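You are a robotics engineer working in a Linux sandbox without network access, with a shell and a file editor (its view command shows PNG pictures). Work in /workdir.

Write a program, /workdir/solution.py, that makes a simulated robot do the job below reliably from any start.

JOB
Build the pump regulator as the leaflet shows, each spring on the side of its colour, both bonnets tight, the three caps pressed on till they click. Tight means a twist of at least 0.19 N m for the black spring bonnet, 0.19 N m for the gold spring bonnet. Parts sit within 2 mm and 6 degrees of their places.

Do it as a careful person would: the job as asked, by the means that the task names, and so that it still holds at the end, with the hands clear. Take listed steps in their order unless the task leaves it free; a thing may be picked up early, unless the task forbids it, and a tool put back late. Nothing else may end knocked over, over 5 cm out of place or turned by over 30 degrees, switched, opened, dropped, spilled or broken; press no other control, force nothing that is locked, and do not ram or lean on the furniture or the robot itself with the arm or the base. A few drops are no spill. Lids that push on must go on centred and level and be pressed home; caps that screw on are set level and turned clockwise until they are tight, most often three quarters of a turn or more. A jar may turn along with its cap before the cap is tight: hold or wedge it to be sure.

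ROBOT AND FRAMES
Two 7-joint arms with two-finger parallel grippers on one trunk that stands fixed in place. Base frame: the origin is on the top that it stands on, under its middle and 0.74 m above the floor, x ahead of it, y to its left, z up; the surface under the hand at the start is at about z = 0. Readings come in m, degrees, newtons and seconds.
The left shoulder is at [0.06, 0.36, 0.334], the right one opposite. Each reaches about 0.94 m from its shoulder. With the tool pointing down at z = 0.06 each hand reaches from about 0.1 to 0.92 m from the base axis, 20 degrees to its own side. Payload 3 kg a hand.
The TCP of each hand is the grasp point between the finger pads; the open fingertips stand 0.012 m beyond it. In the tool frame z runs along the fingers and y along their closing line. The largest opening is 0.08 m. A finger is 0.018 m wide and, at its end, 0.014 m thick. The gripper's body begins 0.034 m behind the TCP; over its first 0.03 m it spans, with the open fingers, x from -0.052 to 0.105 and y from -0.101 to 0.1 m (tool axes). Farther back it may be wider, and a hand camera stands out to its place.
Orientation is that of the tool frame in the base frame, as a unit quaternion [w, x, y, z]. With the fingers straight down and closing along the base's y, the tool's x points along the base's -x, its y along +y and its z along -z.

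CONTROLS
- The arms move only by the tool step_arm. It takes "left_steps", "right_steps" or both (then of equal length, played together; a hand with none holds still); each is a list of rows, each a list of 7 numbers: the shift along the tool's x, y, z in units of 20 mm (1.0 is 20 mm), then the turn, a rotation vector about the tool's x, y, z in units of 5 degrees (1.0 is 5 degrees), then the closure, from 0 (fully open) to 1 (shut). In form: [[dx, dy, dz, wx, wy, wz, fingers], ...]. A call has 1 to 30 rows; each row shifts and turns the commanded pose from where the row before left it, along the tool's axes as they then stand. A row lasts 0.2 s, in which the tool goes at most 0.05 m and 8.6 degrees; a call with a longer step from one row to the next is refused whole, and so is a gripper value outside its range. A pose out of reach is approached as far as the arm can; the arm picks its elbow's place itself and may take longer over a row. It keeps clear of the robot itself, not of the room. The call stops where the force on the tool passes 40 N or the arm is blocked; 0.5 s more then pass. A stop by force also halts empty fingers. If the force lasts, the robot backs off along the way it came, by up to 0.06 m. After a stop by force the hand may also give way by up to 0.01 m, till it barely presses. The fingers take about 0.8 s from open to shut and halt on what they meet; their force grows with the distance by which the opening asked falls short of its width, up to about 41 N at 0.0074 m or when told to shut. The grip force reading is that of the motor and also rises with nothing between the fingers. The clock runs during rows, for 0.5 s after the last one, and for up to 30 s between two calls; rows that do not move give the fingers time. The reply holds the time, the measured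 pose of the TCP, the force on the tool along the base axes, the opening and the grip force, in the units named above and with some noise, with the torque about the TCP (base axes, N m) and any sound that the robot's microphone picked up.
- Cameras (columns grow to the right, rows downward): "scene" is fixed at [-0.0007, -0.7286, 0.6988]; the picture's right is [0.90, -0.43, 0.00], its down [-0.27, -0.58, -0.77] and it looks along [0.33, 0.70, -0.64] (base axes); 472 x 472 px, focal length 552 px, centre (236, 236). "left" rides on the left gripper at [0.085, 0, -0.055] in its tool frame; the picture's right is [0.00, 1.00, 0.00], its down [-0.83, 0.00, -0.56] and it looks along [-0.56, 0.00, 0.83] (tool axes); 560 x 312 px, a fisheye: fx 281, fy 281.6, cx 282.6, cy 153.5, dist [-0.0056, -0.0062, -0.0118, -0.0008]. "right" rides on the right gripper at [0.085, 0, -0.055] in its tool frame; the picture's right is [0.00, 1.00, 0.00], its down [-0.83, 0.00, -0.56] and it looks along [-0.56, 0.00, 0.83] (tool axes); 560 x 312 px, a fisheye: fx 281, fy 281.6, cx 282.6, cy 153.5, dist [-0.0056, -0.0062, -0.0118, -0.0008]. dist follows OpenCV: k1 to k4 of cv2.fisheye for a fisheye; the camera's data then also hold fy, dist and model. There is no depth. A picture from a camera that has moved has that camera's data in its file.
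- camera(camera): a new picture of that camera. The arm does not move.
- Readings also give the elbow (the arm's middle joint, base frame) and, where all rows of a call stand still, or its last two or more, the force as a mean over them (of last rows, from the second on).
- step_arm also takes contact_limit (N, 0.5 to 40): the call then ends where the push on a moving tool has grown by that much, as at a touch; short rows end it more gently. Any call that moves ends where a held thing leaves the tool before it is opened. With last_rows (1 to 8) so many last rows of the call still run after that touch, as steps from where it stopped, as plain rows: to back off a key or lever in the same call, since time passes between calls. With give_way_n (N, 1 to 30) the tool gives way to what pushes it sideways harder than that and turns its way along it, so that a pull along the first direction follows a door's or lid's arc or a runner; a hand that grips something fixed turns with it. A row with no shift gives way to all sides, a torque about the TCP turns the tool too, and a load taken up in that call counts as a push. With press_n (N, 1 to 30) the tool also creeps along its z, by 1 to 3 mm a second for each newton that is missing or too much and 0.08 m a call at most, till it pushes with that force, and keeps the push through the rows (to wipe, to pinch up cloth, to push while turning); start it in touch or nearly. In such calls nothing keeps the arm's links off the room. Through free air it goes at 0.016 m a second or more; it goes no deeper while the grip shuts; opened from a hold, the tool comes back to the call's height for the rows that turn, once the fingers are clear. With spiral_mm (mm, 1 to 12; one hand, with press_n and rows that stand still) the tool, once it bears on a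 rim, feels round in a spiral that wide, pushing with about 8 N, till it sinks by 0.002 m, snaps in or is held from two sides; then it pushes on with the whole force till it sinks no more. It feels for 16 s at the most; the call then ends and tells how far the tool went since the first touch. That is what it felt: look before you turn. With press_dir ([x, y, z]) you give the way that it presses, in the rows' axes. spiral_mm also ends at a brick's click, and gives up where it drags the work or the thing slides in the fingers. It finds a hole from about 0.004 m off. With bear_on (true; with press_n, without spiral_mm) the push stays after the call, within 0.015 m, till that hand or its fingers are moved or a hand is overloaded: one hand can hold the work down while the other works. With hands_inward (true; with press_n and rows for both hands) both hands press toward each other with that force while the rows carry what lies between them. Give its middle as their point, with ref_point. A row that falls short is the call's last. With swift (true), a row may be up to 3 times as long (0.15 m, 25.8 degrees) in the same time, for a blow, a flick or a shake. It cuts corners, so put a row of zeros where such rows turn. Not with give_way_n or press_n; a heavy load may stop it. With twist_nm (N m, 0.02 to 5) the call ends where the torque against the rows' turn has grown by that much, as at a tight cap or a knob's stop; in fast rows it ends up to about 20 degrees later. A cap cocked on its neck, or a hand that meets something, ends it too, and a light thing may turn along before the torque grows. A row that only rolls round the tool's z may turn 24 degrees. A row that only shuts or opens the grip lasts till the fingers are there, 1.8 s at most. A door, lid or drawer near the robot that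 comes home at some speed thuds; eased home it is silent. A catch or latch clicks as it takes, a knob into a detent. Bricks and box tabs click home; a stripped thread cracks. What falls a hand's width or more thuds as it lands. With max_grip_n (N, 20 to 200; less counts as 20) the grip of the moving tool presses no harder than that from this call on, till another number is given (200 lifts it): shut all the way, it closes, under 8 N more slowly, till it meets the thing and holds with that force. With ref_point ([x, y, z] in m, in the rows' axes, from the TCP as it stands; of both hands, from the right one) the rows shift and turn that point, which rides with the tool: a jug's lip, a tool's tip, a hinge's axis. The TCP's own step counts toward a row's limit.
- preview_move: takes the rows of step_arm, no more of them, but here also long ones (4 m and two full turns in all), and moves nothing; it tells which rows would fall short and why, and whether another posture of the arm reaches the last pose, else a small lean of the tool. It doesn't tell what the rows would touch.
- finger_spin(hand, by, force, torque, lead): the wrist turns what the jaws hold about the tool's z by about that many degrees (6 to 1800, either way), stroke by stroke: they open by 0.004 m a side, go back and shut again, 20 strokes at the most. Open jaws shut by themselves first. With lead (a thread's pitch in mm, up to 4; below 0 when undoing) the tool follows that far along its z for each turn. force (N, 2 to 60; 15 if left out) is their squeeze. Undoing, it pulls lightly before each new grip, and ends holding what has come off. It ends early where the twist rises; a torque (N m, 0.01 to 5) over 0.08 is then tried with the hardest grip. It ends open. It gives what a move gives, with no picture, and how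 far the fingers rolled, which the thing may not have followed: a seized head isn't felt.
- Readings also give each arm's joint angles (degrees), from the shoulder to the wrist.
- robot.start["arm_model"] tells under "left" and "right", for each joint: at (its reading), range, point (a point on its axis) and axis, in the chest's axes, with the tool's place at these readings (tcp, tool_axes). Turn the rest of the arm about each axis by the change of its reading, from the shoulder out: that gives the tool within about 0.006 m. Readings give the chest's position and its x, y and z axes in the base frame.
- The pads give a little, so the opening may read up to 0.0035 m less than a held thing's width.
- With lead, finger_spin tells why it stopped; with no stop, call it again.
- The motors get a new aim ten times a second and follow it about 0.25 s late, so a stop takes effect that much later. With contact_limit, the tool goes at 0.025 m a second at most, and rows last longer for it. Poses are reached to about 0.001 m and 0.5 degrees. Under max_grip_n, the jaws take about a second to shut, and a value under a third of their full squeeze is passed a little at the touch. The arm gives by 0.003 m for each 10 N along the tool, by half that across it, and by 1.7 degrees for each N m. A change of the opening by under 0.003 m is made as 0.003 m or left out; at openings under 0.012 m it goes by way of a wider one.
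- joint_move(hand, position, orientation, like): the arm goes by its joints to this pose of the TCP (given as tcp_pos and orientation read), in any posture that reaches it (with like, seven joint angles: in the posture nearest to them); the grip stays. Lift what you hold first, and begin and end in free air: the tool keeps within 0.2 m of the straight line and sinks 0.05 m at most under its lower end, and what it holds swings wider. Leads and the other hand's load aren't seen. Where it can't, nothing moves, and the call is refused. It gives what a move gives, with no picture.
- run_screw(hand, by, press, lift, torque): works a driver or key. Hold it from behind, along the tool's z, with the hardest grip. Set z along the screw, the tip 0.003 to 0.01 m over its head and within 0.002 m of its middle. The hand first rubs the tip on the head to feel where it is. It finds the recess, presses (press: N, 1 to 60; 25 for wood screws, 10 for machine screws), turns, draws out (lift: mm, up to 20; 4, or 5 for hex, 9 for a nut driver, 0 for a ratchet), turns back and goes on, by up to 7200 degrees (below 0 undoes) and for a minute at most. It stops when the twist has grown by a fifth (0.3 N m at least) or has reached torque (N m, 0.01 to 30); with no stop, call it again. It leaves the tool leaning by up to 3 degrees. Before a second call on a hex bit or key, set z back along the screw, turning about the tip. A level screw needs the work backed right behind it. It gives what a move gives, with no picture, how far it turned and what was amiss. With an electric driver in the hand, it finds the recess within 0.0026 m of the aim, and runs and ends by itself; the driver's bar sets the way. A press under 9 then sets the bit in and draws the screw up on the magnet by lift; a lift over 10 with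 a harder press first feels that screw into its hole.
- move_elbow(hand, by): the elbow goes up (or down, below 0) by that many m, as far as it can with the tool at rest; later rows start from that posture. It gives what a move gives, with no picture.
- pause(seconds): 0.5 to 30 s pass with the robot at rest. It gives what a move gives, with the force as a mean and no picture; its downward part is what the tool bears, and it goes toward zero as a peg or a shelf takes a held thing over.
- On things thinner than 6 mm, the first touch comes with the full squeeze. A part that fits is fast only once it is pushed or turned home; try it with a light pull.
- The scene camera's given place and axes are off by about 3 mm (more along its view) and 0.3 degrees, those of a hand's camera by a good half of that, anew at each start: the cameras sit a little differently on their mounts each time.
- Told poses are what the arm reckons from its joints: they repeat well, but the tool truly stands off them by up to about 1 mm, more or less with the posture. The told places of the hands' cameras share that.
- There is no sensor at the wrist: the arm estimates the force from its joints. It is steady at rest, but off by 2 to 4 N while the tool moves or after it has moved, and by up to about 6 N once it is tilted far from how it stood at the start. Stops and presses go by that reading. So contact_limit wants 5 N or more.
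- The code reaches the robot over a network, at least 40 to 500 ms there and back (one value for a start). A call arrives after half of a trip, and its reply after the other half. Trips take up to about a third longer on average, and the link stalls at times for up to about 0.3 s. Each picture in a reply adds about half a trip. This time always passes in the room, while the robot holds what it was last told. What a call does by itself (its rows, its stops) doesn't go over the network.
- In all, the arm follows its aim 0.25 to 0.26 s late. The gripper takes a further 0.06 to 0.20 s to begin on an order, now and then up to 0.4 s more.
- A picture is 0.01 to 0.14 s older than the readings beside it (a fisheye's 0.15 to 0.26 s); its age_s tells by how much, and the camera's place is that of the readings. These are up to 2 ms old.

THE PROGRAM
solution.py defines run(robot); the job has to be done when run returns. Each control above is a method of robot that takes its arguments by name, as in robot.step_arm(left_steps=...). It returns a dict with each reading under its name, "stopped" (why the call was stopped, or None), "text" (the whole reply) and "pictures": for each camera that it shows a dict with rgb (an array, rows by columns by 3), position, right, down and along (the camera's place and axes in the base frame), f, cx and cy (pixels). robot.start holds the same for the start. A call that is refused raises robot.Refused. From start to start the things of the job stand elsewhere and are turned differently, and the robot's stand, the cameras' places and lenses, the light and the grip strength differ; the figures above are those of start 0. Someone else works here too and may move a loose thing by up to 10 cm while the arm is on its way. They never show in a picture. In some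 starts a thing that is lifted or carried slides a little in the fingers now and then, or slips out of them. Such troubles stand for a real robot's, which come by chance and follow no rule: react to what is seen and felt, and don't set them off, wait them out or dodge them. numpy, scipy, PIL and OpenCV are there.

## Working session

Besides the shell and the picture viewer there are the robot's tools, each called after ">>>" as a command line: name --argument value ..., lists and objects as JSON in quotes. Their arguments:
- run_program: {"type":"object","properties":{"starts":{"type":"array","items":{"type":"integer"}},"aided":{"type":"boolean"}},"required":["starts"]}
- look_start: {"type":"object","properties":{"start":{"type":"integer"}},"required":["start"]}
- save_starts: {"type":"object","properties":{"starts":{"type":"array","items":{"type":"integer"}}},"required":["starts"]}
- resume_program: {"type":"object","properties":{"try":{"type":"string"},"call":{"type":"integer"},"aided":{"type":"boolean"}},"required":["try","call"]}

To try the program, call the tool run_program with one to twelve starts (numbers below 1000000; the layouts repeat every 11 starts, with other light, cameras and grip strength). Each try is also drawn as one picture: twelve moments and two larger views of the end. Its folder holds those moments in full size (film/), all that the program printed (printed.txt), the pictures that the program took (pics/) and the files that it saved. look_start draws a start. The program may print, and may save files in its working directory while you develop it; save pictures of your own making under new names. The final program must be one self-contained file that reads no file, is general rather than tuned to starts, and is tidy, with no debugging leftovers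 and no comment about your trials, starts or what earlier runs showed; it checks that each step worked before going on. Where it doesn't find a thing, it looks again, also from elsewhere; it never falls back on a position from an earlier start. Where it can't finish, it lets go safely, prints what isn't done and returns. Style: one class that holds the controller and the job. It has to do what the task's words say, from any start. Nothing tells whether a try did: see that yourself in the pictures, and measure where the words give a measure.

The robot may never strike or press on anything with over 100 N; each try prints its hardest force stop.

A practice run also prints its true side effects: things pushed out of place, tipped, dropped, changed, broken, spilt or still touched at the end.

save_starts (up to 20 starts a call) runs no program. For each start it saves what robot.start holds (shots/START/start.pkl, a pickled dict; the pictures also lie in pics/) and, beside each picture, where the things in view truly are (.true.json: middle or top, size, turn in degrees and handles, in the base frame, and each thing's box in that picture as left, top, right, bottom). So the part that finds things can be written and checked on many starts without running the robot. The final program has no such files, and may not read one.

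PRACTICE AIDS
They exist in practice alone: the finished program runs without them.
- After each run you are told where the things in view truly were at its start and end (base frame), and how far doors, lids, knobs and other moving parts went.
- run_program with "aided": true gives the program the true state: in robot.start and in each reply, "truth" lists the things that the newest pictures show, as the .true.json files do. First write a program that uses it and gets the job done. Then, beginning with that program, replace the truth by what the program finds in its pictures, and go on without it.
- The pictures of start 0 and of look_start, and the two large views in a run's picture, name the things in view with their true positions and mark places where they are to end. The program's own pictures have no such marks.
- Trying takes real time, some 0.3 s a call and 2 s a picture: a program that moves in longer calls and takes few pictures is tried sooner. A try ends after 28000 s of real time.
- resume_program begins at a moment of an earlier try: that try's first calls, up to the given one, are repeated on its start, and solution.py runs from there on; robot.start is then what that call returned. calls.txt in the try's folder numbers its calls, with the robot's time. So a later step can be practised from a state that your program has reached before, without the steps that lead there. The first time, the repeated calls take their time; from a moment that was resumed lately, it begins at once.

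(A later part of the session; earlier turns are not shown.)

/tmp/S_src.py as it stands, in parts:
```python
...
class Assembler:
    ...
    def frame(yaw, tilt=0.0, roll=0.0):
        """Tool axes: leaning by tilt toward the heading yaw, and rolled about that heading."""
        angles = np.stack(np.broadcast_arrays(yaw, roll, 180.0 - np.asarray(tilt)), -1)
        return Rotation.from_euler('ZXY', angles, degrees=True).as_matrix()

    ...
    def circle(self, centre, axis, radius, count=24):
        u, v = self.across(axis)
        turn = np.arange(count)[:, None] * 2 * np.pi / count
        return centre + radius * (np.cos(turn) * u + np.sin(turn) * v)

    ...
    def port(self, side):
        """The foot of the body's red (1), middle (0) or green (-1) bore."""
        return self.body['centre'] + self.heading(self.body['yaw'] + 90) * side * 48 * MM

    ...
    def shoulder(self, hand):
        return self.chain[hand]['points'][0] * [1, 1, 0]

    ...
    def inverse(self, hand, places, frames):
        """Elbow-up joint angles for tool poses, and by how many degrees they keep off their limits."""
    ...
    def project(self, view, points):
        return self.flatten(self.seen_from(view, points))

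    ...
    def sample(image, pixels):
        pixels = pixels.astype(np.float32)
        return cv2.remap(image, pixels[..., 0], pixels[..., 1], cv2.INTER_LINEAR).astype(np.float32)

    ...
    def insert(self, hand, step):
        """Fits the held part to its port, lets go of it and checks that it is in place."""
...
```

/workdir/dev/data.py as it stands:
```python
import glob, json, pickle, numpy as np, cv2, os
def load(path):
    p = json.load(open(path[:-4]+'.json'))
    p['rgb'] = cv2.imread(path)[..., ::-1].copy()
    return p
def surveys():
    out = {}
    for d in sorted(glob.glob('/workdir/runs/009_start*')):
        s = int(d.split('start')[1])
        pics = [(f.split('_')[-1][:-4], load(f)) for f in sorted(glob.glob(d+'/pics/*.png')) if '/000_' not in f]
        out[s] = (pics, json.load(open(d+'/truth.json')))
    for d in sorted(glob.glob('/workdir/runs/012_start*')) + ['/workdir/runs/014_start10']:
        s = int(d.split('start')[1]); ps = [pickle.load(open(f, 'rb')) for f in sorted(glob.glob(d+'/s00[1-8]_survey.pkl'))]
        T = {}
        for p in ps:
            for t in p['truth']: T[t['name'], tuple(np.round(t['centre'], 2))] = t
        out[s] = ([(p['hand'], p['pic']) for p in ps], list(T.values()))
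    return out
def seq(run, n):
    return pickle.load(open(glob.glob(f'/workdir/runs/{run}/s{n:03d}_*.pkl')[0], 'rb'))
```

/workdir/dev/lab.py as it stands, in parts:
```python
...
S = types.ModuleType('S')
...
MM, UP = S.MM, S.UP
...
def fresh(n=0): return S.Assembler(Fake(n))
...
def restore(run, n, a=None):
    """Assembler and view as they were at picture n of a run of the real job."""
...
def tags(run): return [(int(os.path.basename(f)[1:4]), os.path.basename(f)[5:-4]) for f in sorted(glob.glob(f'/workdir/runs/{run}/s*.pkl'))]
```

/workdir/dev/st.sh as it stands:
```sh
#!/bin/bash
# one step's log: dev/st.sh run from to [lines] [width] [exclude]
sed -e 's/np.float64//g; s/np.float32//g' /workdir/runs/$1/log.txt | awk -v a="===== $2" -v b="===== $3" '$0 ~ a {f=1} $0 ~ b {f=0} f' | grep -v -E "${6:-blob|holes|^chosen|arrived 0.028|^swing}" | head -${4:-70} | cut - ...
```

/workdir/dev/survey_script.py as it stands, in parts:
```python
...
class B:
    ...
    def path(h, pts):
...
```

```bash
cd /workdir && cat > /tmp/t3.py <<'EOF'
import sys; sys.path.insert(0,'/workdir/dev')
from lab import *
for s in (0,2,4,7):
  a=fresh(s)
  print('shoulder',a.shoulder('left'))
  for y in (0.178,0.13,0.118,0.082):
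    zs=np.array([0.08,0.093,0.13,0.16,0.2])
    j,sl=a.inverse('left',np.array([[0.32,y,z] for z in zs]),a.frame(np.zeros(5)))
    print(y,np.degrees(j[:,3]).round(1),np.degrees(j[:,5]).round())
EOF
python3 /tmp/t3.py | head -10
cat > /tmp/t4.py <<'EOF'
import sys; sys.path.insert(0,'/workdir/dev')
from lab import *
import collections
res=collections.defaultdict(list)
for run in ['028_start45','028_start48','028_start50','030_start52','030_start54','030_start56','030_start57','030_start60']:
    a=None
    for n,tag in tags(run):
        if tag not in('insert','look_round','present'): continue
        a,v=restore(run,n,a)
        done=[tuple(t['step']) for t in a.things if 'step' in t]
        for step in S.STEPS:
            if 'spool' not in step.kind: continue
            seat=[s for s in S.STEPS if s.kind=='spring seat' and s.side==step.side][0]
            if tuple(seat) in done or (a.held and np.linalg.norm((v['at']-a.port(step.side))[:2])<0.03): continue
            if np.linalg.norm((v['at']-a.port(step.side))[:2])>0.12: continue
            c=a.port(step.side)+0.078*UP
            px=a.project(v,np.stack([a.circle(c,UP,r*MM) for r in (4.5,10.3)]))
            ok=a.sample(v['clear'].astype(np.uint8),px).mean()
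            g=a.sample(v['rgb'],px).max(2)
            if ok>0.7: res[tuple(step) in done,step.kind].append((round(float(np.median(g[0])/np.median(g[1])),2),tag[:4],run[-2:],n))
for k,r in res.items(): print(k,sorted(r)[:5],sorted(r)[-5:],len(r))
EOF
python3 /tmp/t4.py; dev/st.sh 030_start60 "pressure" "flow" 60 170 'holes|^chosen|arrived|^swing|^travel|elbow|truth [^p]'
```

```text
shoulder [0.0599 0.36   0.    ]
0.178 [170.2 170.6 171.  170.6 169. ] [10. 13. 22. 30. 39.]
0.13 [165.  165.4 165.8 165.4 164. ] [12. 15. 23. 29. 38.]
0.118 [163.6 164.  164.4 164.  162.6] [13. 15. 23. 29. 38.]
0.082 [159.2 159.5 159.8 159.5 158.2] [14. 17. 24. 30. 38.]
shoulder [0.0601 0.3599 0.    ]
0.178 [170.2 170.6 171.1 170.7 169.1] [10. 13. 22. 30. 39.]
0.13 [165.1 165.4 165.8 165.5 164.1] [12. 15. 23. 29. 38.]
0.118 [163.7 164.  164.4 164.1 162.7] [13. 15. 23. 29. 38.]
0.082 [159.2 159.5 159.9 159.6 158.3] [14. 17. 24. 30. 38.]
(False, 'pressure spool') [(0.28, 'pres', '48', 27), (0.28, 'pres', '50', 33), (0.3, 'pres', '50', 29), (0.31, 'pres', '45', 31), (0.31, 'pres', '48', 31)] [(0.38, 'pres', '60', 27), (0.39, 'inse', '52', 28), (0.39, 'inse', '54', 28), (0.39, 'pres', '57', 27), (0.4, 'look', '60', 35)] 27
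(False, 'flow spool') [(0.28, 'inse', '48', 28), (0.28, 'inse', '60', 28), (0.29, 'inse', '45', 28), (0.3, 'pres', '45', 31), (0.31, 'inse', '50', 30)] [(0.42, 'pres', '56', 34), (0.44, 'inse', '56', 35), (0.45, 'inse', '52', 35), (0.47, 'look', '60', 35), (0.49, 'pres', '52', 34)] 41
(True, 'pressure spool') [(0.33, 'inse', '60', 40), (0.37, 'pres', '60', 39), (0.63, 'inse', '56', 39), (0.64, 'inse', '50', 41), (0.68, 'pres', '50', 40)] [(0.76, 'pres', '57', 42), (0.77, 'inse', '57', 37), (0.78, 'pres', '54', 38), (0.8, 'inse', '54', 35), (0.8, 'pres', '52', 38)] 23
(True, 'flow spool') [(0.62, 'inse', '45', 39), (0.64, 'inse', '48', 43), (0.65, 'inse', '54', 47), (0.66, 'inse', '48', 39), (0.66, 'inse', '50', 45)] [(0.69, 'inse', '57', 43), (0.69, 'pres', '52', 42), (0.7, 'inse', '52', 39), (0.7, 'pres', '45', 42), (0.7, 'pres', '60', 43)] 24
===== pressure spool 1 258.0
  try 5.1 left [ 0.0971 -0.094   0.052 ] [150   0   0] 0.028 ((0.011), (1.2), 28, 16)
  [pic 32 view_from_above t=282.4]
   confirm pressure spool fit 9 seen 9 edges 0.46 [ 0.6 -0.2  0. ]
         truth pressure spool upright [ 0.0977 -0.0941  0.0325] err [-0.3 -0.1 -0.5] tilt 0 age 0
  [pic 33 pick t=289.2]
   confirm pressure spool fit 9 seen 9 edges 0.53 [-0.4  0.   0. ]
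         truth pressure spool upright [ 0.0973 -0.0941  0.0325] err [-0.7 -0.1 -0.5] tilt 0 age 0
   shut [ 0.0978 -0.0948  0.052 ] F [-1.2 -0.8  1.8] T [-0.1, -0.28, -0.09] w 0.0109 34.2 None t 292.5
  try 3.7 left [0.3193 0.0772 0.127 ] [ 0. -0.  0.] 0.0229 ((0.016), (0.0), 15, 24)
   heard thud
LOST pressure spool [0.2922 0.0382 0.1518] stopped in row 29 (left hand): the held thing left the tool; the commanded pose is now the measured one
UPSET the part has slipped out
look round [0.2922 0.0382 0.1518]
  try 3.7 left [0.2622 0.0382 0.14  ] [0 0 0] 0.08 ((0.016), (0.0), 14, 26)
  [pic 34 look_round t=314.7]
  try 3.5 left [ 0.3322 -0.0311  0.14  ] [120   0   0] 0.08 ((0.016), (0.0), 24, 30)
  [pic 35 look_round t=331.5]
  try 3.7 left [0.3072 0.0642 0.14  ] [240   0   0] 0.08 ((0.016), (0.0), 15, 26)
  [pic 36 look_round t=337.3]
      review spring guide 0.27 fit 0.65 seen 0.86 [-1.  -5.5  0. ]
   shows pressure spool 0.44 [(0.96), (0.79), (1.0)]
UPSET the part is in its place already
```

```bash
cd /workdir && ls && wc -l src/* && cat build.sh && cat src/00_head.py
```

```text
__pycache__
build.sh
dev
pics
runs
shots
solution.py
src
src_v1
start0
    86 src/00_head.py
   595 src/10_core.py
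   205 src/20_see.py
   284 src/30_find.py
   480 src/40_job.py
    35 src/99_dev.py
    15 src/exp1.py
    33 src/exp2.py
    24 src/exp3.py
    22 src/exp4.py
    23 src/exp5.py
    51 src/exp6.py
     8 src/exp7.py
   162 src/proto.py
  2023 total
#!/bin/bash
# dev build: numbered sources plus optional experiment file
cd /workdir; cat $(ls src/[0-9]*.py) "$@" > solution.py; python3 -m py_compile solution.py
"""Builds the pump regulator with a two-armed robot."""
from collections import namedtuple
from itertools import product

import cv2
import numpy as np
from scipy.spatial.transform import Rotation

MM = 0.001
UP = np.array([0.0, 0.0, 1.0])
ORIGIN = dict(centre=np.zeros(3), yaw=0.0)
SIDE = {'left': 1, 'right': -1}

# Parts are turned shapes: (from, to, radius) along the axis, in mm from the foot.
# 'grip' is the height of the grasp point over the foot, 'width' what the jaws then hold.
PARTS = {
    'damping jet': dict(colour='brass', rings=[(0, 18, 6.5)], grip=21, width=13),
    'jet cap': dict(colour='yellow', rings=[(0, 8, 6.5), (8, 11, 12), (11, 23, 9)], grip=24.5, width=18),
    'pressure spool': dict(colour='grey', rings=[(0, 43, 6), (43, 53, 4)], grip=46, width=12),
    'flow spool': dict(colour='grey', rings=[(0, 43, 7.5), (43, 53, 4)], grip=46, width=15),
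    'spring seat': dict(colour='brass', rings=[(0, 9, 10.5), (9, 15, 6.3)], grip=14, width=21),
    'red regulator spring': dict(colour='red', rings=[(0, 36, 10)], grip=30, width=20),
    'green regulator spring': dict(colour='green', rings=[(0, 36, 10)], grip=30, width=20),
    'spring guide': dict(colour='grey', rings=[(0, 12, 6.3), (12, 21, 10.5)], grip=25, width=21),
    'black spring bonnet': dict(colour='grey', rings=[(0, 47, 16.5), (47, 73, 17.5), (73, 84, 6)], grip=64, width=35),
    'gold spring bonnet': dict(colour='brass', rings=[(0, 47, 18.5), (47, 73, 19.5), (73, 84, 8)], grip=64, width=39),
    'red tamper cap': dict(colour='red', rings=[(0, 18, 10.5)], grip=17, width=21),
    'green tamper cap': dict(colour='green', rings=[(0, 18, 12.5)], grip=17, width=25),
}

# The leaflet's steps: the part, its port (1 red, 0 middle, -1 green), how it is fitted, and four heights of its foot
# in mm: where it meets what it goes into, where it is surely in, how low the hand may bring it, and where it ends.
Step = namedtuple('Step', 'kind side fitting rim inside low rest')
STEPS = [Step('damping jet', 0, 'sunk', 68, 63.5, 60, 39),
         Step('jet cap', 0, 'snapped', 68, 65, 56, 59),
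         Step('pressure spool', 1, 'sunk', 78, 51, 47, 35),
         Step('flow spool', -1, 'sunk', 78, 51, 47, 35),
         Step('spring seat', 1, 'laid', 88, 82.5, 75, 78),
         Step('spring seat', -1, 'laid', 88, 82.5, 75, 78),
         Step('red regulator spring', 1, 'laid', 93, 90.2, 84, 87),
         Step('green regulator spring', -1, 'laid', 93, 90.2, 84, 87),
         Step('spring guide', 1, 'laid', 123, 116.5, 108, 111),
         Step('spring guide', -1, 'laid', 123, 116.5, 108, 111),
         Step('black spring bonnet', 1, 'screwed', 132, 81, 70, 67),
         Step('gold spring bonnet', -1, 'screwed', 132, 81, 70, 67),
         Step('red tamper cap', 1, 'snapped', 151, 144.5, 136, 139),
         Step('green tamper cap', -1, 'snapped', 151, 144.5, 136, 139)]
# How far, in mm, the parts that have to be made fast stand over their places before that.
STANDOFF = {'snapped': 2, 'screwed': 6}
# Where, in mm along the tool's x and y, a part is tried in its opening: with a feeling spiral, or by touch alone.
WIDE_AIMS = [(0, 0), (2, 0), (-2, 0)]
FINE_AIMS = [(0, 0), (-1.3, 0), (1.3, 0), (0, 0), (0, 1.2), (0, -1.2), (-2.6, 0), (2.6, 0),
             (-1.5, 1.2), (-1.5, -1.2), (1.5, 1.2), (1.5, -1.2)]
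# The twist, in N m, to which the bonnets are run down; their pitch in mm; the least turn, in degrees, that seats one.
TWIST, PITCH, LEAST_TURN = 0.3, 1.5, 900

# Stations of the left hand (x, y, z, yaw); the right one mirrors them. It looks at the bench from those of SURVEY.
READY, PARKED = (0.44, 0.44, 0.36, 0), (0.15, 0.83, 0.38, 45)
SURVEY = [(0.39, 0.42, 0.27, 0), (0.33, 0.24, 0.21, 70), (0.36, 0.12, 0.27, 0), (0.27, 0.13, 0.21, -90),
          (0.27, 0.13, 0.21, -160), (0.34, 0.12, 0.27, -175), (0.4, 0.42, 0.27, -175), (0.38, 0.4, 0.21, -90)]
# Where each hand looks at the body from: the port, the height and the yaw.
CLOSE_UPS = [(0, 0.135, -175), (0, 0.135, -90), (1, 0.15, 0), (-1, 0.15, 0)]

# The hand as prisms, in mm in the tool frame: half the width along y, and the outline in x and z.
HAND = [(103, [(-21, -34), (21, -34), (32, -95), (32, -112), (-32, -112), (-32, -95)]),
        (19, [(-28, -43), (-53, -43), (-53, -83), (-28, -83)]),
        (8, [(28, -86), (76, -65), (80, -74), (30, -97)]),
        (18, [(95, -48), (110, -70), (90, -84), (75, -62)]),
        (46, [(-46, -112), (46, -112), (46, -200), (-46, -200)])]
# The place of a hand's camera in the tool frame.
EYE = np.array([0.085, 0.0, -0.055])

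# The part of the bench that is searched, in x and y.
BENCH = ((-0.04, 0.66), (-0.55, 0.64))
# The height map of the bench: its corner, its cell and its size in cells.
MAP_CORNER, MAP_CELL, MAP_SHAPE = np.array([-0.25, -0.95]), 0.002, (600, 950)
MARGINS = (0.002, 0.004, 0.007, 0.011, 0.016)


# Colours as (red - green, green - blue) over brightness, in a picture balanced on the bench's own colour.
COLOURS = {'grey': (-0.075, -0.245), 'brass': (0.17, 0.34), 'yellow': (0.01, 0.72), 'red': (1.1, -0.13),
           'green': (-0.87, 0.43), 'blue': (-0.32, -0.93)}
# From how strong a tint on a pixel counts as showing a colour; blue is told from grey by its strength.
FAINTEST = {'grey': 0.078, 'brass': 0.19, 'yellow': 0.22, 'red': 0.22, 'green': 0.22}
# Fisheye pictures are redrawn as those of a pinhole camera with this size and focal length.
VIEW_SIZE, VIEW_FOCUS = np.array([800, 400]), 300.0
```

```bash
cd /workdir && cat src/10_core.py
```

```text
class Assembler:
    """The controller of both arms and the job."""

    class Failed(Exception):
        """A step could not be done."""

    class Upset(Exception):
        """Something is not as it was thought to be, so the step begins again."""

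    def __init__(self, robot):
        self.robot = robot
        self.now = robot.start
        self.closure = {hand: 0.0 for hand in SIDE}
        self.chain = {hand: self.read_chain(hand) for hand in SIDE}
        self.own = self.height_map(self.own_pieces())
        self.own_maps = [self.swollen(self.own, 2 * margin) for margin in MARGINS]
        self.cameras = {hand: dict(offset=np.zeros(3), turn=np.eye(3)) for hand in SIDE}
        self.bench = None
        self.things = []
        self.carriers = []
        self.body = None
        self.leaflet = None
        self.held = None
        self.active = None
        self.doubts = []
        self.doubted = []
        self.misjudged = []
        self.blocked = []
        self.unfit = []
        self.stale = False
        self.clicked = False

    # ---------------------------------------------------------------- geometry

    @staticmethod
    def unit(v):
        return v / np.linalg.norm(v, axis=-1, keepdims=True)

    @staticmethod
    def heading(angle):
        return np.array([np.cos(np.radians(angle)), np.sin(np.radians(angle)), 0.0])

    @staticmethod
    def bearing(v):
        return np.degrees(np.arctan2(v[..., 1], v[..., 0]))

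    @staticmethod
    def wrap(angle, middle=0.0):
        return (angle - middle + 180) % 360 - 180 + middle

    @staticmethod
    def frame(yaw, tilt=0.0, roll=0.0):
        """Tool axes: leaning by tilt toward the heading yaw, and rolled about that heading."""
        angles = np.stack(np.broadcast_arrays(yaw, roll, 180.0 - np.asarray(tilt)), -1)
        return Rotation.from_euler('ZXY', angles, degrees=True).as_matrix()

    def angles(self, axes):
        yaw, roll, pitch = Rotation.from_matrix(axes).as_euler('ZXY', degrees=True).T
        return yaw, self.wrap(180 - pitch), roll

    def across(self, axis):
        """Two directions at right angles to an axis."""
        u = self.unit(np.cross(axis, UP if abs(axis[2]) < 0.7 else [1.0, 0.0, 0.0]))
        return u, np.cross(axis, u)

    def circle(self, centre, axis, radius, count=24):
        u, v = self.across(axis)
        turn = np.arange(count)[:, None] * 2 * np.pi / count
        return centre + radius * (np.cos(turn) * u + np.sin(turn) * v)

    def hulls(self, thing, count=24):
        """The two rims of each cylinder that a part is made of, without what is sunk in a hole."""
        foot, axis, sunk = thing['foot'], thing['axis'], thing.get('sunk', 0)
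        rim = self.circle(np.zeros(3), axis, MM, count)
        return [np.vstack([foot + axis * z * MM + radius * rim for z in (max(low, sunk), high)])
                for low, high, radius in PARTS[thing['kind']]['rings'] if high > sunk]

    @staticmethod
    def length(kind):
        return PARTS[kind]['rings'][-1][1] * MM

    @staticmethod
    def balance(kind):
        """The height of a part's centre of mass over its foot."""
        low, high, radius = np.transpose(PARTS[kind]['rings'])
        return np.average((low + high) / 2, weights=(high - low) * radius ** 2) * MM

    def safe_slant(self, kind):
        """By how many degrees a part may lean when it is let go, and still come to stand."""
        return min(17.5, 0.7 * np.degrees(np.arctan(PARTS[kind]['rings'][0][2] * MM / self.balance(kind))))

    def middle(self, thing):
        return thing['foot'] + thing['axis'] * self.length(thing['kind']) / 2

    def block(self, place, x, y, z):
        """The corners of a box, given by its spans in mm about a place (centre and yaw)."""
        ahead, left = self.heading(place['yaw']), self.heading(place['yaw'] + 90)
        return np.array([place['centre'] + (a * ahead + b * left + c * UP) * MM for a in x for b in y for c in z])

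    def port(self, side):
        """The foot of the body's red (1), middle (0) or green (-1) bore."""
        return self.body['centre'] + self.heading(self.body['yaw'] + 90) * side * 48 * MM

    # ---------------------------------------------------------------- kinematics

    def read_chain(self, hand):
        model, chest = self.robot.start['arm_model'][hand], np.array(self.robot.start['chest position'])
        return dict(zero=np.radians(model['at']), limits=np.radians(model['range']),
                    points=np.array(model['point']) + chest, axes=self.unit(np.array(model['axis'])),
                    tcp=np.array(model['tcp']) + chest,
                    tool=Rotation.from_matrix(np.array(model['tool_axes']).T).as_matrix())

    def shoulder(self, hand):
        return self.chain[hand]['points'][0] * [1, 1, 0]

    def forward(self, hand, joints):
        """For rows of joint angles: the tool's pose and a point and the direction of each joint's axis."""
        chain = self.chain[hand]
        turn, shift = np.tile(np.eye(3), (len(joints), 1, 1)), np.zeros((len(joints), 3))
        points, axes = [], []
        for j in range(7):
            points.append(turn @ chain['points'][j] + shift)
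            axes.append(turn @ chain['axes'][j])
            step = np.outer(joints[:, j] - chain['zero'][j], chain['axes'][j])
            turn = turn @ Rotation.from_rotvec(step).as_matrix()
            shift = points[-1] - turn @ chain['points'][j]
        return turn @ chain['tcp'] + shift, turn @ chain['tool'], np.stack(points, 1), np.stack(axes, 1)

    def inverse(self, hand, places, frames):
        """Elbow-up joint angles for tool poses, and by how many degrees they keep off their limits."""
        limits, side = self.chain[hand]['limits'], SIDE[hand]
        azimuth = self.bearing(places - self.shoulder(hand))
        roll = self.wrap(side * (self.bearing(frames[:, :, 1]) - 90 - azimuth), -45)
        joints = np.tile([0.0, 10, 0, 135, 0, 35, 0], (len(places), 1))
        joints[:, 0], joints[:, 6] = -side * azimuth, roll
        joints = np.radians(joints)
        for _ in range(40):
            tcp, tool, points, axes = self.forward(hand, joints)
            twist = Rotation.from_matrix(frames @ tool.transpose(0, 2, 1)).as_rotvec()
            error = np.hstack([places - tcp, 0.3 * twist])
            slopes = np.concatenate([np.cross(axes, tcp[:, None] - points), 0.3 * axes], 2)
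            gram = slopes.transpose(0, 2, 1) @ slopes + 2e-4 * np.eye(6)
            step = (slopes @ np.linalg.solve(gram, error[..., None]))[..., 0]
            step *= np.minimum(1, 0.3 / (np.abs(step).max(1, keepdims=True) + 1e-9))
            joints = np.clip(joints + step, limits[:, 0] + 0.02, limits[:, 1] - 0.02)
        slack = np.degrees(np.minimum(joints - limits[:, 0], limits[:, 1] - joints).min(1))
        return joints, np.where(np.linalg.norm(error, axis=1) < 0.002, slack, -1.0)

    # ---------------------------------------------------------------- room to move

    @staticmethod
    def cells(points):
        index = np.round((points[..., :2] - MAP_CORNER) / MAP_CELL).astype(np.int32)
        return np.clip(index, 0, np.array(MAP_SHAPE) - 1)

    def at_points(self, heights, points):
        index = self.cells(points)
        return heights[index[..., 0], index[..., 1]]

    def column(self, centre, radius, top):
        return np.vstack([self.circle(centre + z * UP, UP, radius) for z in (0, top)])

    def own_pieces(self):
        """Convex pieces of the robot's post and of the feet of its arms."""
        pieces = [self.block(ORIGIN, (-120, 73), (-26, 26), (89, 108)), self.column(np.zeros(3), 0.05, 0.05),
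                  self.column(np.zeros(3), 0.04, 0.09), self.column(np.array([-0.012, 0, 0]), 0.027, 0.45)]
        for hand in SIDE:
            foot = self.shoulder(hand)
            pieces += [self.block(dict(centre=foot, yaw=0.0), (-160, 0), (-97, 97), (0, 90)),
                       self.column(foot, 0.076, 0.14), self.column(foot, 0.06, 0.3)]
        return pieces

    def fixed_pieces(self):
        """Convex pieces of the carriers and of the regulator's body."""
        pieces = [self.block(carrier, (-75, 75), (-20, 20), (0, 18)) for carrier in self.carriers]
        if self.body:
            pieces += [self.column(bolt, 0.007, 0.018) for bolt in self.block(self.body, (-35, 35), (-101, 101), (0,))]
            pieces += [self.block(self.body, (-45, 45), (-111, 111), (0, 10)),
                       self.block(self.body, (-28, 28), (-78, 78), (0, 68)),
                       self.column(self.port(1), 0.013, 0.078), self.column(self.port(-1), 0.013, 0.078)]
        return pieces

    def height_map(self, pieces):
        heights = np.zeros(MAP_SHAPE, np.float32)
        for piece in sorted(pieces, key=lambda corners: corners[:, 2].max()):
            outline = cv2.convexHull(np.ascontiguousarray(self.cells(piece)[:, ::-1]))
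            cv2.fillConvexPoly(heights, outline, float(piece[:, 2].max()))
        return heights

    def relief(self, skip=None):
        """The height map of all that is known to stand on the bench, but for one part."""
        pieces = self.fixed_pieces()
        for thing in self.things:
            if thing is not skip:
                pieces += self.hulls(thing)
        if self.leaflet:
            pieces += [self.block(self.leaflet, (x, 200), (-213, 213), (0, min(270, (x + 6) * 1.45)))
                       for x in range(-2, 196, 4)]
        return self.height_map(pieces)

    @staticmethod
    def swollen(heights, margin):
        """A height map with all things grown by a margin; the bare bench stays as it is."""
        size = 2 * int(round(margin / MAP_CELL)) + 1
        wide = cv2.dilate(heights, cv2.getStructuringElement(cv2.MORPH_ELLIPSE, (size, size)))
        return np.where(wide > 0, wide + margin, 0)

    @staticmethod
    def hand_points(opening):
        """Points on the hand's faces, in the tool frame."""
        half = opening / MM / 2
        prisms = [(-width, width, outline, 11) for width, outline in HAND]
        for sign in (1, -1):
            prisms += [(sign * half, sign * (half + 14), [(-9, 12), (9, 12), (9, -9), (-9, -9)], 7),
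                       (sign * (half + 12), sign * (half + 27), [(-10, -20), (10, -20), (10, -34), (-10, -34)], 10)]
        points = []
        for left, right, outline, pitch in prisms:
            corners = np.array(outline, float)
            rim = np.vstack([np.linspace(a, b, int(np.linalg.norm(b - a) / pitch) + 1, endpoint=False)
                             for a, b in zip(corners, np.roll(corners, -1, 0))])
            points += [np.insert(rim, 1, y, 1) for y in np.linspace(left, right, int(abs(right - left) / pitch) + 2)]
            points += [np.insert((rim[::2] + corners.mean(0)) / 2, 1, y, 1) for y in (left, right)]
        return np.vstack(points) * MM

    def arm_points(self, hand, joints):
        """Points on the underside of the wrist and forearm, for rows of joint angles."""
        tcp, tool, points, axes = self.forward(hand, joints)
        elbow, wrist, pin = points[:, 3], points[:, 5], axes[:, 5]
        centres = [tcp - 0.207 * tool[:, :, 2], wrist + 0.06 * pin, wrist - 0.06 * pin]
        centres += [wrist + share * (elbow - wrist) for share in (0.25, 0.5, 0.75)]
        ball = np.vstack([self.circle(-UP * np.sin(dip), UP, np.cos(dip), 14) for dip in (0, 0.5, 0.9, 1.3)])
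        return np.concatenate([centre[:, None] + 0.062 * ball for centre in centres], 1)

    def depth_in(self, heights, points):
        """By how much each set of points has to rise to be clear of a height map."""
        return (self.at_points(heights, points) - points[..., 2]).max(-1)

    def clearance(self, maps, points):
        """The widest of the margins that each set of points keeps."""
        return np.max([np.where(self.depth_in(heights, points) < 0, margin, 0)
                       for margin, heights in zip(MARGINS, maps)], 0)

    def hidden(self, thing, places, frames):
        """For poses of the tool, whether the robot or a fixture hides some of a part from the hand's camera."""
        start = self.middle(thing) * [1, 1, 0] + (thing['foot'][2] + thing.get('sunk', 0) * MM) * UP
        sights = np.linspace(start, places + frames @ EYE, 20, axis=-2)[..., 2:, :]
        return self.depth_in(np.maximum(self.height_map(self.fixed_pieces()), self.own), sights) > 0

    def way_out(self, places, frames):
        """The way out of a grasp: straight up, but aslant where the tool leans far over to get close to the robot."""
        posts = np.array([np.zeros(3), *(self.shoulder(hand) for hand in SIDE)])
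        close = np.linalg.norm((places[..., None, :] - posts)[..., :2], axis=-1).min(-1, keepdims=True) < 0.135
        return UP - (close & (frames[..., 2:, 0] > 0.5)) * frames[..., 2] * [1.2, 1.2, 0]

    # ---------------------------------------------------------------- motion

    def pose(self, hand):
        w, x, y, z = self.now[hand + '_orientation']
        return np.array(self.now[hand + '_tcp_pos']), Rotation.from_quat([x, y, z, w]).as_matrix()

    def opening(self, hand):
        return self.now[hand + '_grip_width']

    def force(self, hand):
        return np.array(self.now[hand + '_contact_force'])

    def rows(self, hand, poses, step, turn=8.0):
        """Rows that lead from the present pose through the given ones."""
        place, axes = self.pose(hand)
        rows = []
        for goal, goal_axes in poses:
            spin = Rotation.from_matrix(axes.T @ goal_axes).as_rotvec()
            count = max(1, int(np.ceil(max(np.linalg.norm(goal - place) / step,
                                           np.degrees(np.linalg.norm(spin)) / turn))))
            for k in range(count):
                tool = axes @ Rotation.from_rotvec(spin * k / count).as_matrix()
                shift = tool.T @ (goal - place) / count / 0.02
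                rows.append([*shift.tolist(), *(np.degrees(spin) / count / 5).tolist(), self.closure[hand]])
            place, axes = goal, goal_axes
        return rows

    def still(self, hand, count=1):
        return [[0.0] * 6 + [self.closure[hand]]] * count

    def note(self, reply):
        """Takes in the readings of a call; raises Upset if the held part has left the fingers."""
        self.now = reply
        log('   heard', reply['heard']) if reply.get('heard') else None
        self.clicked |= any(sound in str(reply.get('heard')) for sound in ('snap', 'click'))
        if self.held and self.opening(self.active) < 0.003:
            log('LOST', self.held['kind'], self.pose(self.active)[0], reply['stopped'])
            self.held = None
            self.doubts.append(self.pose(self.active)[0])
            raise self.Upset('the part has slipped out')

    def play(self, hand, rows, **options):
        """Runs rows; returns why they ended early, or None."""
        for first in range(0, len(rows), 30):
            self.note(self.robot.step_arm(**{hand + '_steps': rows[first:first + 30]}, **options))
< truncated lines 302-355 >
...     try:
            reply = self.robot.preview_move(**{hand + '_steps': self.rows(hand, poses, 9.0, 179.0)})
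        except self.robot.Refused:
            return False
        log('   preview', len(poses), reply['text'][:130].replace('\n', ' ')) if 'fall short' in reply['text'] else None
        return not any('fall short' in key for key in reply)

    def travel(self, hand, goal, axes):
        """Takes the tool to a pose in free air."""
        poses = self.route(hand, goal, axes)
        stop = self.play(hand, self.rows(hand, poses, 0.03 if self.held else 0.045))
        miss = np.linalg.norm(self.pose(hand)[0] - goal)
        log('travel', hand, goal, np.round(self.angles(axes)), 'top', round(max(p[2] for p, _ in poses), 3), 'miss', round(miss, 4), stop, self.now[hand + '_joint angles'])
        return stop is None and miss < 0.012

    def swing(self, hand, x, y, z, yaw):
        """Goes by the joints to a pose high over the hand's own side, and arrives with the elbow up."""
        place, axes = np.array([x, SIDE[hand] * y, z]), self.frame(SIDE[hand] * yaw)
        joints = np.degrees(self.inverse(hand, place[None], axes[None])[0][0])
        try:
            self.note(self.robot.joint_move(hand=hand, position=place.tolist(), like=joints.tolist(),
                                            orientation=np.roll(Rotation.from_matrix(axes).as_quat(), 1).tolist()))
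        except self.robot.Refused:
            self.travel(hand, place, axes)
        log('swing', hand, self.now[hand + '_joint angles'], self.now['stopped'], self.now['t'])

    def retire(self, hand, station=READY):
        """Takes a hand up and out of the work, straight up and leaning if its wrist is caught, and on to a station."""
        at, tool = self.pose(hand)
        hinge = self.heading(self.bearing(at - self.shoulder(hand)) - 90)
        goals = [(np.array(READY[:3]) * [1, SIDE[hand], 1], self.frame(0.0))]
        goals += [(at * [1, 1, 0] + 0.42 * UP, Rotation.from_rotvec(lean * hinge, degrees=True).as_matrix() @ tool)
                  for lean in (0, 20, -20, 40, -40)]
        for goal in goals:
            if self.reachable(hand, self.route(hand, *goal)) and self.travel(hand, *goal):
                break
        else:
            self.move(hand, self.pose(hand)[0] * [1, 1, 0] + 0.42 * UP)
        if self.pose(hand)[0][2] < 0.32:
            raise self.Failed(f'the {hand} arm finds no way out')
        self.swing(hand, *station)

    def use(self, hand):
        """Parks the other hand and brings this one out; straightens its arm if the elbow has drifted aside."""
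        if self.active != hand:
            if self.active:
                self.retire(self.active, PARKED)
            self.active = hand
            self.body = self.cameras[hand].get('body', self.body)
            self.swing(hand, *READY)
        elif abs(self.now[hand + '_joint angles'][2]) > 40 and not self.held:
            self.retire(hand)

    # ---------------------------------------------------------------- grasps

    def stance(self, thing):
        rise = thing['axis'][2]
        return 'upright' if rise > 0.95 else 'inverted' if rise < -0.95 else 'lying'

    @staticmethod
    def tip_reach(lean):
        """How far the corner of a leaning finger stands beyond the grasp point."""
        return (12 * np.cos(np.radians(lean)) + 9 * np.sin(np.radians(abs(lean)))) * MM

    def grasp_options(self, thing):
        """Ways to take a part: (cost, grasp point, (yaw, tilt, roll), jaw opening); dearer if it is then hidden."""
        lying = self.stance(thing) == 'lying'
        options = self.side_grasps(thing) + self.end_grasps(thing) if lying else self.top_grasps(thing)
        _, points, angles, _ = (np.array(column) for column in zip(*options))
        hidden = self.hidden(thing, points + 0.06 * UP, self.frame(*angles.T))
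        return [(cost + 3 * blind, *rest) for blind, (cost, *rest) in zip(hidden, options)]

    def tips_height(self, thing, tilt):
        """How high over the bench the fingertips take a standing part, the hand clear of the bench; or None."""
        part = PARTS[thing['kind']]
        if self.stance(thing) == 'inverted':
            low, high, _ = max(part['rings'], key=lambda ring: ring[2])
            return thing['foot'][2] - min(high - 1.5, low + 16) * MM
        lowest = (self.hand_points(0.04) @ self.frame(0.0, tilt)[2]).min() + self.tip_reach(tilt)
        least = max(part['grip'] - 12, (0.002 - lowest - thing['foot'][2]) / MM)
        for tips in np.arange(least, part['rings'][-1][1], 0.5):
            if max((radius, high) for _, high, radius in part['rings'] if high > tips - 1)[1] >= tips + 4:
                return thing['foot'][2] + tips * MM
        return None

    def top_grasps(self, thing):
        """Grasps of a standing part; one that stands on its head is taken aslant, so that it can be laid down."""
        widest, options = 2 * MM * max(ring[2] for ring in PARTS[thing['kind']]['rings']), []
        tilts = {33: 0, 27: 2, -48: 0, -42: 2, 0: 12}
        if self.stance(thing) == 'upright':
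            tilts = {tilt: 4 * bool(tilt) + abs(tilt) / 12
                     for tilt in (0, 10, -10, 18, -18, 26, -26, 33, -33, 39, -41, -50, -56, -62)}
        for tilt, cost in tilts.items():
            tips = self.tips_height(thing, tilt)
            for yaw, shift in product(range(0, 360, 10), (0, 0.004, -0.004)) if tips else ():
                point = thing['foot'] * [1, 1, 0] + (tips + self.tip_reach(tilt)) * UP
                point += (shift + 0.003 * (tilt < -45)) * self.heading(yaw)
                options += [(cost + extra + 300 * abs(shift), point, (yaw, tilt, 0), widest + gap)
                            for gap, extra in ((0.016, 0.0), (0.008, 0.7))]
        return options

    def side_grasps(self, thing):
        """Grasps across a lying part; those that let it be stood up cost least."""
        part, length, axis, options = PARTS[thing['kind']], self.length(thing['kind']), thing['axis'], []
        widest = 2 * MM * max(ring[2] for ring in part['rings'])
        best = max(0.017, min(part['grip'] * MM - 0.004, length * 0.68))
        hull = np.vstack(self.hulls(thing, 12))
        stations = {best: 0.0, **({length * 0.5: 1.5, length * 0.3: 3.0} if length > 0.03 else {length + 0.003: 1.5})}
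        slants = np.radians(self.safe_slant(thing['kind']) - 1) * np.array([[0.0], [0.5], [1.0]])
        for gap, extra in ((0.024, 0.0), (0.012, 0.7)):
            points = self.hand_points(widest + gap)
            fingers = points[points[:, 2] > -0.01]
            for sign, lean, roll in ((s, l, r) for s in (1, -1) for r in (0, 8, -8, 15, -15, 22, -22)
                                     for l in (50, 45, 39, 33, 27, 20, 10, 0, -10, -20, -32)):
                angles = (self.bearing(-sign * axis), sign * lean, roll)
                axes, back = self.frame(*angles), self.frame(angles[0], 0, roll)[:, 2]
                ups = np.cos(slants) * axis + np.sin(slants) * self.unit(axis * (axes[:, 2] @ axis) - axes[:, 2])
                lowest = (points @ (ups @ axes).T).min(0)
                for station, cost in stations.items():
                    point = thing['foot'] + axis * station
                    rise = max(0.0, 0.002 - (point[2] + (fingers @ axes[2]).min())) / -back[2]
                    point = point - rise * back
                    if rise < self.tip_reach(lean) - 0.0035 and ((hull - point) @ axes[:, 2]).min() > -0.032:
                        stands = lowest - ((hull - point) @ ups.T).min(0) > 0.002
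                        cost += 1.2 * stands.argmax() + abs(lean - 40) / 15 if stands.any() and lean > 15 else 10 + abs(lean) / 20
                        options.append((cost + extra + abs(roll) / 8, point, angles, widest + gap))
        return options

    def end_grasps(self, thing):
        """Grasps from end to end of a lying part, good for carrying it elsewhere."""
        rings = PARTS[thing['kind']]['rings']
        span, tips = rings[-1][1] * MM, 0.002
        if span > 0.074:
            span, tips = rings[-1][0] * MM, self.middle(thing)[2] + (rings[-1][2] + 1.5) * MM
        centre = (thing['foot'] + thing['axis'] * span / 2) * [1, 1, 0]
        return [(13 + abs(tilt) / 10, centre + UP * (tips + self.tip_reach(tilt)),
                 (self.bearing(thing['axis']) + turn, tilt, 0), min(0.08, span + 0.014))
                for turn in (90, -90) for tilt in (0, 10, -10, 20, -20, -30)]

    def rank(self, options, heights, hands=tuple(SIDE)):
        """Yields (cost, hand, option) for those that keep clear of all things and are in reach, the best first."""
        maps = [self.swollen(heights, margin) for margin in MARGINS]
        options, waiting = sorted(options, key=lambda option: option[0]), []
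        for first in range(0, len(options), 300):
            waiting = sorted(waiting + self.rate(options[first:first + 300], maps, hands), key=lambda entry: entry[0])
            bound = options[first + 300][0] + 4 if first + 300 < len(options) else np.inf
            while waiting and waiting[0][0] <= bound:
                yield waiting.pop(0)

    def rate(self, options, maps, hands):
        """Adds to the options' costs what comes of little room, joints near their ends and a stretched wrist."""
        places = np.array([option[1] for option in options])
        frames = self.frame(*np.transpose([option[2] for option in options]))
        openings = np.array([option[3] for option in options])
        ways = self.way_out(places, frames)
        room, own_room = np.zeros((2, len(options)))
        for opening in set(openings):
            chosen = openings == opening
            cloud = places[chosen, None] + self.hand_points(opening) @ frames[chosen].transpose(0, 2, 1)
            room[chosen] = self.clearance(maps, cloud)
            under_plate = np.clip(0.085 - cloud[..., 2:], 0, 0.022) * (np.abs(cloud[..., 1:2]) < 0.036)
            own_room[chosen] = self.clearance(self.own_maps, cloud + under_plate * (ways[chosen, None] - UP))
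        free, rated = np.flatnonzero((room > 0) & (own_room > 0)), []
        for hand in hands if len(free) else ():
            joints, slack = self.inverse(hand, places[free], frames[free])
            slack = np.minimum(slack, self.inverse(hand, (places + 0.06 * ways)[free], frames[free])[1])
            links = self.arm_points(hand, joints)
            crowding = (self.at_points(self.own, links) > links[..., 2]).mean(1)
            strain = 30 * crowding + np.clip(16 - np.degrees(joints[:, 5]), 0, 30) / 6 + 0.5 * (hand != self.active)
            for k, spare, arm, extra, jj in zip(free, slack, self.clearance(maps, links), strain, joints):
                if spare > 0 and arm > 0.005:
                    cost = options[k][0] + 0.016 / room[k] + 0.016 / arm + 0.016 / own_room[k]
                    rated.append((cost + 12 / (min(spare, 30) + 2) + extra, hand, options[k]))
                    OWN[hand, id(options[k])] = (own_room[k], round(extra, 1), round(spare), round(np.degrees(jj[5])))
        return rated

    def choose(self, options, heights, hands=tuple(SIDE), hover=0.06, suits=None, again=True):
        """The best option that suits and that the robot confirms, as (hand, point, axes, opening); or None."""
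        refused, asked = list(self.blocked), 0
        for cost, hand, option in self.rank(options, heights, hands):
            _, point, angles, opening = option
            if any(hand == h and np.abs(self.wrap(np.subtract(angles, a))).max() < span
                   and np.linalg.norm(point - p) < 0.02 for h, p, a, span in refused):
                continue
            axes = self.frame(*angles)
            if not suits or suits(point, axes):
                self.use(hand)
                log('  try', round(cost, 1), hand, point, np.round(angles), opening, OWN[hand, id(option)])
                above = point + hover * self.way_out(point, axes)
                if self.reachable(hand, self.route(hand, above, axes) + [(point, axes)]):
                    log('chosen', 'after', len(refused))
                    return hand, point, axes, opening
                asked += 1
            refused.append((hand, point, angles, 5))
            if asked > 50:
                break
        if asked and again:
            self.retire(self.active)
            return self.choose(options, heights, hands, hover, suits, False)
        return None

    def holding_tilt(self, rise):
        """The tool's tilts, from -80 to 80 degrees, and by how much each leaves the held axis off a rise."""
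        tilts = np.arange(-80, 80.1, 0.25)
        up = self.frame(0.0, tilts)[:, 2] @ self.held['axis']
        return tilts, np.abs(np.degrees(np.arcsin(np.clip(up, -1, 1))) - rise)

    def resting_options(self, hand):
        """Ways to set the held part down on a free spot: upright if the hand allows it, else lying."""
        hull, points = np.vstack(self.hulls(self.held)), self.hand_points(self.opening(hand))
        tilts, askew = self.holding_tilt(90)
        ups = self.frame(0.0, tilts)[:, 2]
        heights = -(hull @ ups.T).min(0)
        possible = heights + (points @ ups.T).min(0) > 0.0012
        if askew[possible].min(initial=180) > self.safe_slant(self.held['kind']):
            askew = self.holding_tilt(0)[1]
        best = np.argmin(np.where(possible, askew + 0.01 * np.abs(tilts), 999))
        here, middle = self.pose(hand)[0], self.middle(self.held)
        standing = ups[best] @ self.held['axis'] > 0.9
        free = self.swollen(np.maximum(self.relief(), self.own), 0.045 if standing else 0.075)
        spots = []
        for x in np.arange(0.14, 0.55, 0.035):
            for y in np.arange(-0.49, 0.5, 0.035):
                spot = np.array([x, y, 0.0])
                apart = min(np.linalg.norm(spot - self.port(side)) for side in (1, 0, -1))
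                if (self.depth_in(free, spot[None] + MM * UP) < 0 and apart > 0.125
                        and np.linalg.norm(spot - self.shoulder(hand)) > 0.33):
                    stretch = max(0.0, np.linalg.norm(spot - self.shoulder(hand)) - 0.6)
                    spots.append((8 * np.linalg.norm((spot - here)[:2]) + 5 * apart + 25 * stretch, spot))
        options = []
        for cost, spot in sorted(spots, key=lambda entry: entry[0])[:60]:
            for yaw in range(0, 360, 30):
                point = spot - self.frame(yaw, tilts[best]) @ middle * [1, 1, 0] + heights[best] * UP
                options.append((cost, point, (yaw, tilts[best], 0), min(0.08, self.opening(hand) + 0.016)))
        return options

    def handy(self, thing, maps):
        """Tells whether a part would lie open to one of its best grasps."""
        options = sorted(self.grasp_options(thing), key=lambda option: -option[0])
        best = {round(option[2][0] / 90) % 4: option for option in options if option[0] < options[-1][0] + 2}
        return any(cost < option[0] + 6 for cost, _, option in self.rate(list(best.values()), maps, SIDE))
```

```bash
cd /workdir && sed -n 296,360p src/10_core.py
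```

```text
            raise self.Upset('the part has slipped out')

    def play(self, hand, rows, **options):
        """Runs rows; returns why they ended early, or None."""
        for first in range(0, len(rows), 30):
            self.note(self.robot.step_arm(**{hand + '_steps': rows[first:first + 30]}, **options))
            reason = self.now['stopped'] or next((key for key in self.now if 'out of reach' in key), None)
            if reason:
                return reason
        return None

    def move(self, hand, place, axes=None, step=0.02, **options):
        axes = self.pose(hand)[1] if axes is None else axes
        return self.play(hand, self.rows(hand, [(place, axes)], step), **options)

    def settle(self, hand, place, axes, within=0.6 * MM):
        """Takes out what the arm lags behind a pose in free air."""
        for _ in range(2):
            at, tool = self.pose(hand)
            askew = np.degrees(Rotation.from_matrix(tool.T @ axes).magnitude())
            if np.linalg.norm(at - place) < within and askew < 0.6:
                break
            self.move(hand, place, axes, 0.01)

    def set_jaws(self, hand, opening, **options):
        self.closure[hand] = float(np.clip(1 - opening / 0.08, 0, 1))
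        self.play(hand, self.still(hand), **options)

    def route(self, hand, goal, goal_axes):
        """Poses that swing the tool about its shoulder to a goal, no higher than the bench's things ask."""
        start, axes = self.pose(hand)
        yaw, tilt, roll = np.transpose([self.angles(axes), self.angles(goal_axes)])
        base, side = self.shoulder(hand), SIDE[hand]
        reach = [np.linalg.norm((p - base)[:2]) for p in (start, goal)]
        azimuth = np.array([self.bearing(p - base) for p in (start, goal)])
        wrist = self.wrap(side * (yaw - azimuth), np.array([self.now[hand + '_joint angles'][6], -45]))
        count = int(min(22, max(np.linalg.norm(goal - start) / 0.045, np.ptp(wrist) / 16,
                                np.ptp(azimuth) / 8, np.ptp(tilt) / 8))) + 1
        share = np.linspace(0, 1, 3 * count + 1)
        swing, radius, wrist, tilt, roll, level = (np.interp(share, (0, 1), ends) for ends in
                                                   (azimuth, reach, wrist, tilt, roll, (start[2], goal[2])))
        if count > 4:
            radius = np.maximum(radius, np.interp(share, (0, 0.2, 0.8, 1), (reach[0], 0.31, 0.31, reach[1])))
        places = base + radius[:, None] * np.array([self.heading(a) for a in swing])
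        frames = self.frame(swing + side * wrist, tilt, roll)
        points = self.hand_points(max(self.opening(hand), 0.08 * (1 - self.closure[hand])))
        if self.held:
            points = np.vstack([points, *self.hulls(self.held)])
        wide = self.swollen(self.relief(), 0.016)
        cloud = places[:, None] + points @ frames.transpose(0, 2, 1)
        need = np.maximum(level, self.depth_in(np.maximum(wide, np.minimum(self.own_maps[-1], 0.15)), cloud) + 0.008)
        need = np.max([np.pad(need, 3, 'edge')[k:k + len(need)] for k in range(7)], 0)
        places[:, 2] = np.minimum(np.maximum.accumulate(need), np.maximum.accumulate(need[::-1])[::-1])
        places, frames = places[::3], frames[::3]
        joints, _ = self.inverse(hand, places, frames)
        places[:, 2] += max(0.0, self.depth_in(wide, self.arm_points(hand, joints)).max())
        return list(zip(places, frames)) + [(goal, goal_axes)]

    def reachable(self, hand, poses):
        try:
            reply = self.robot.preview_move(**{hand + '_steps': self.rows(hand, poses, 9.0, 179.0)})
        except self.robot.Refused:
            return False
        log('   preview', len(poses), reply['text'][:130].replace('\n', ' ')) if 'fall short' in reply['text'] else None
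        return not any('fall short' in key for key in reply)
```

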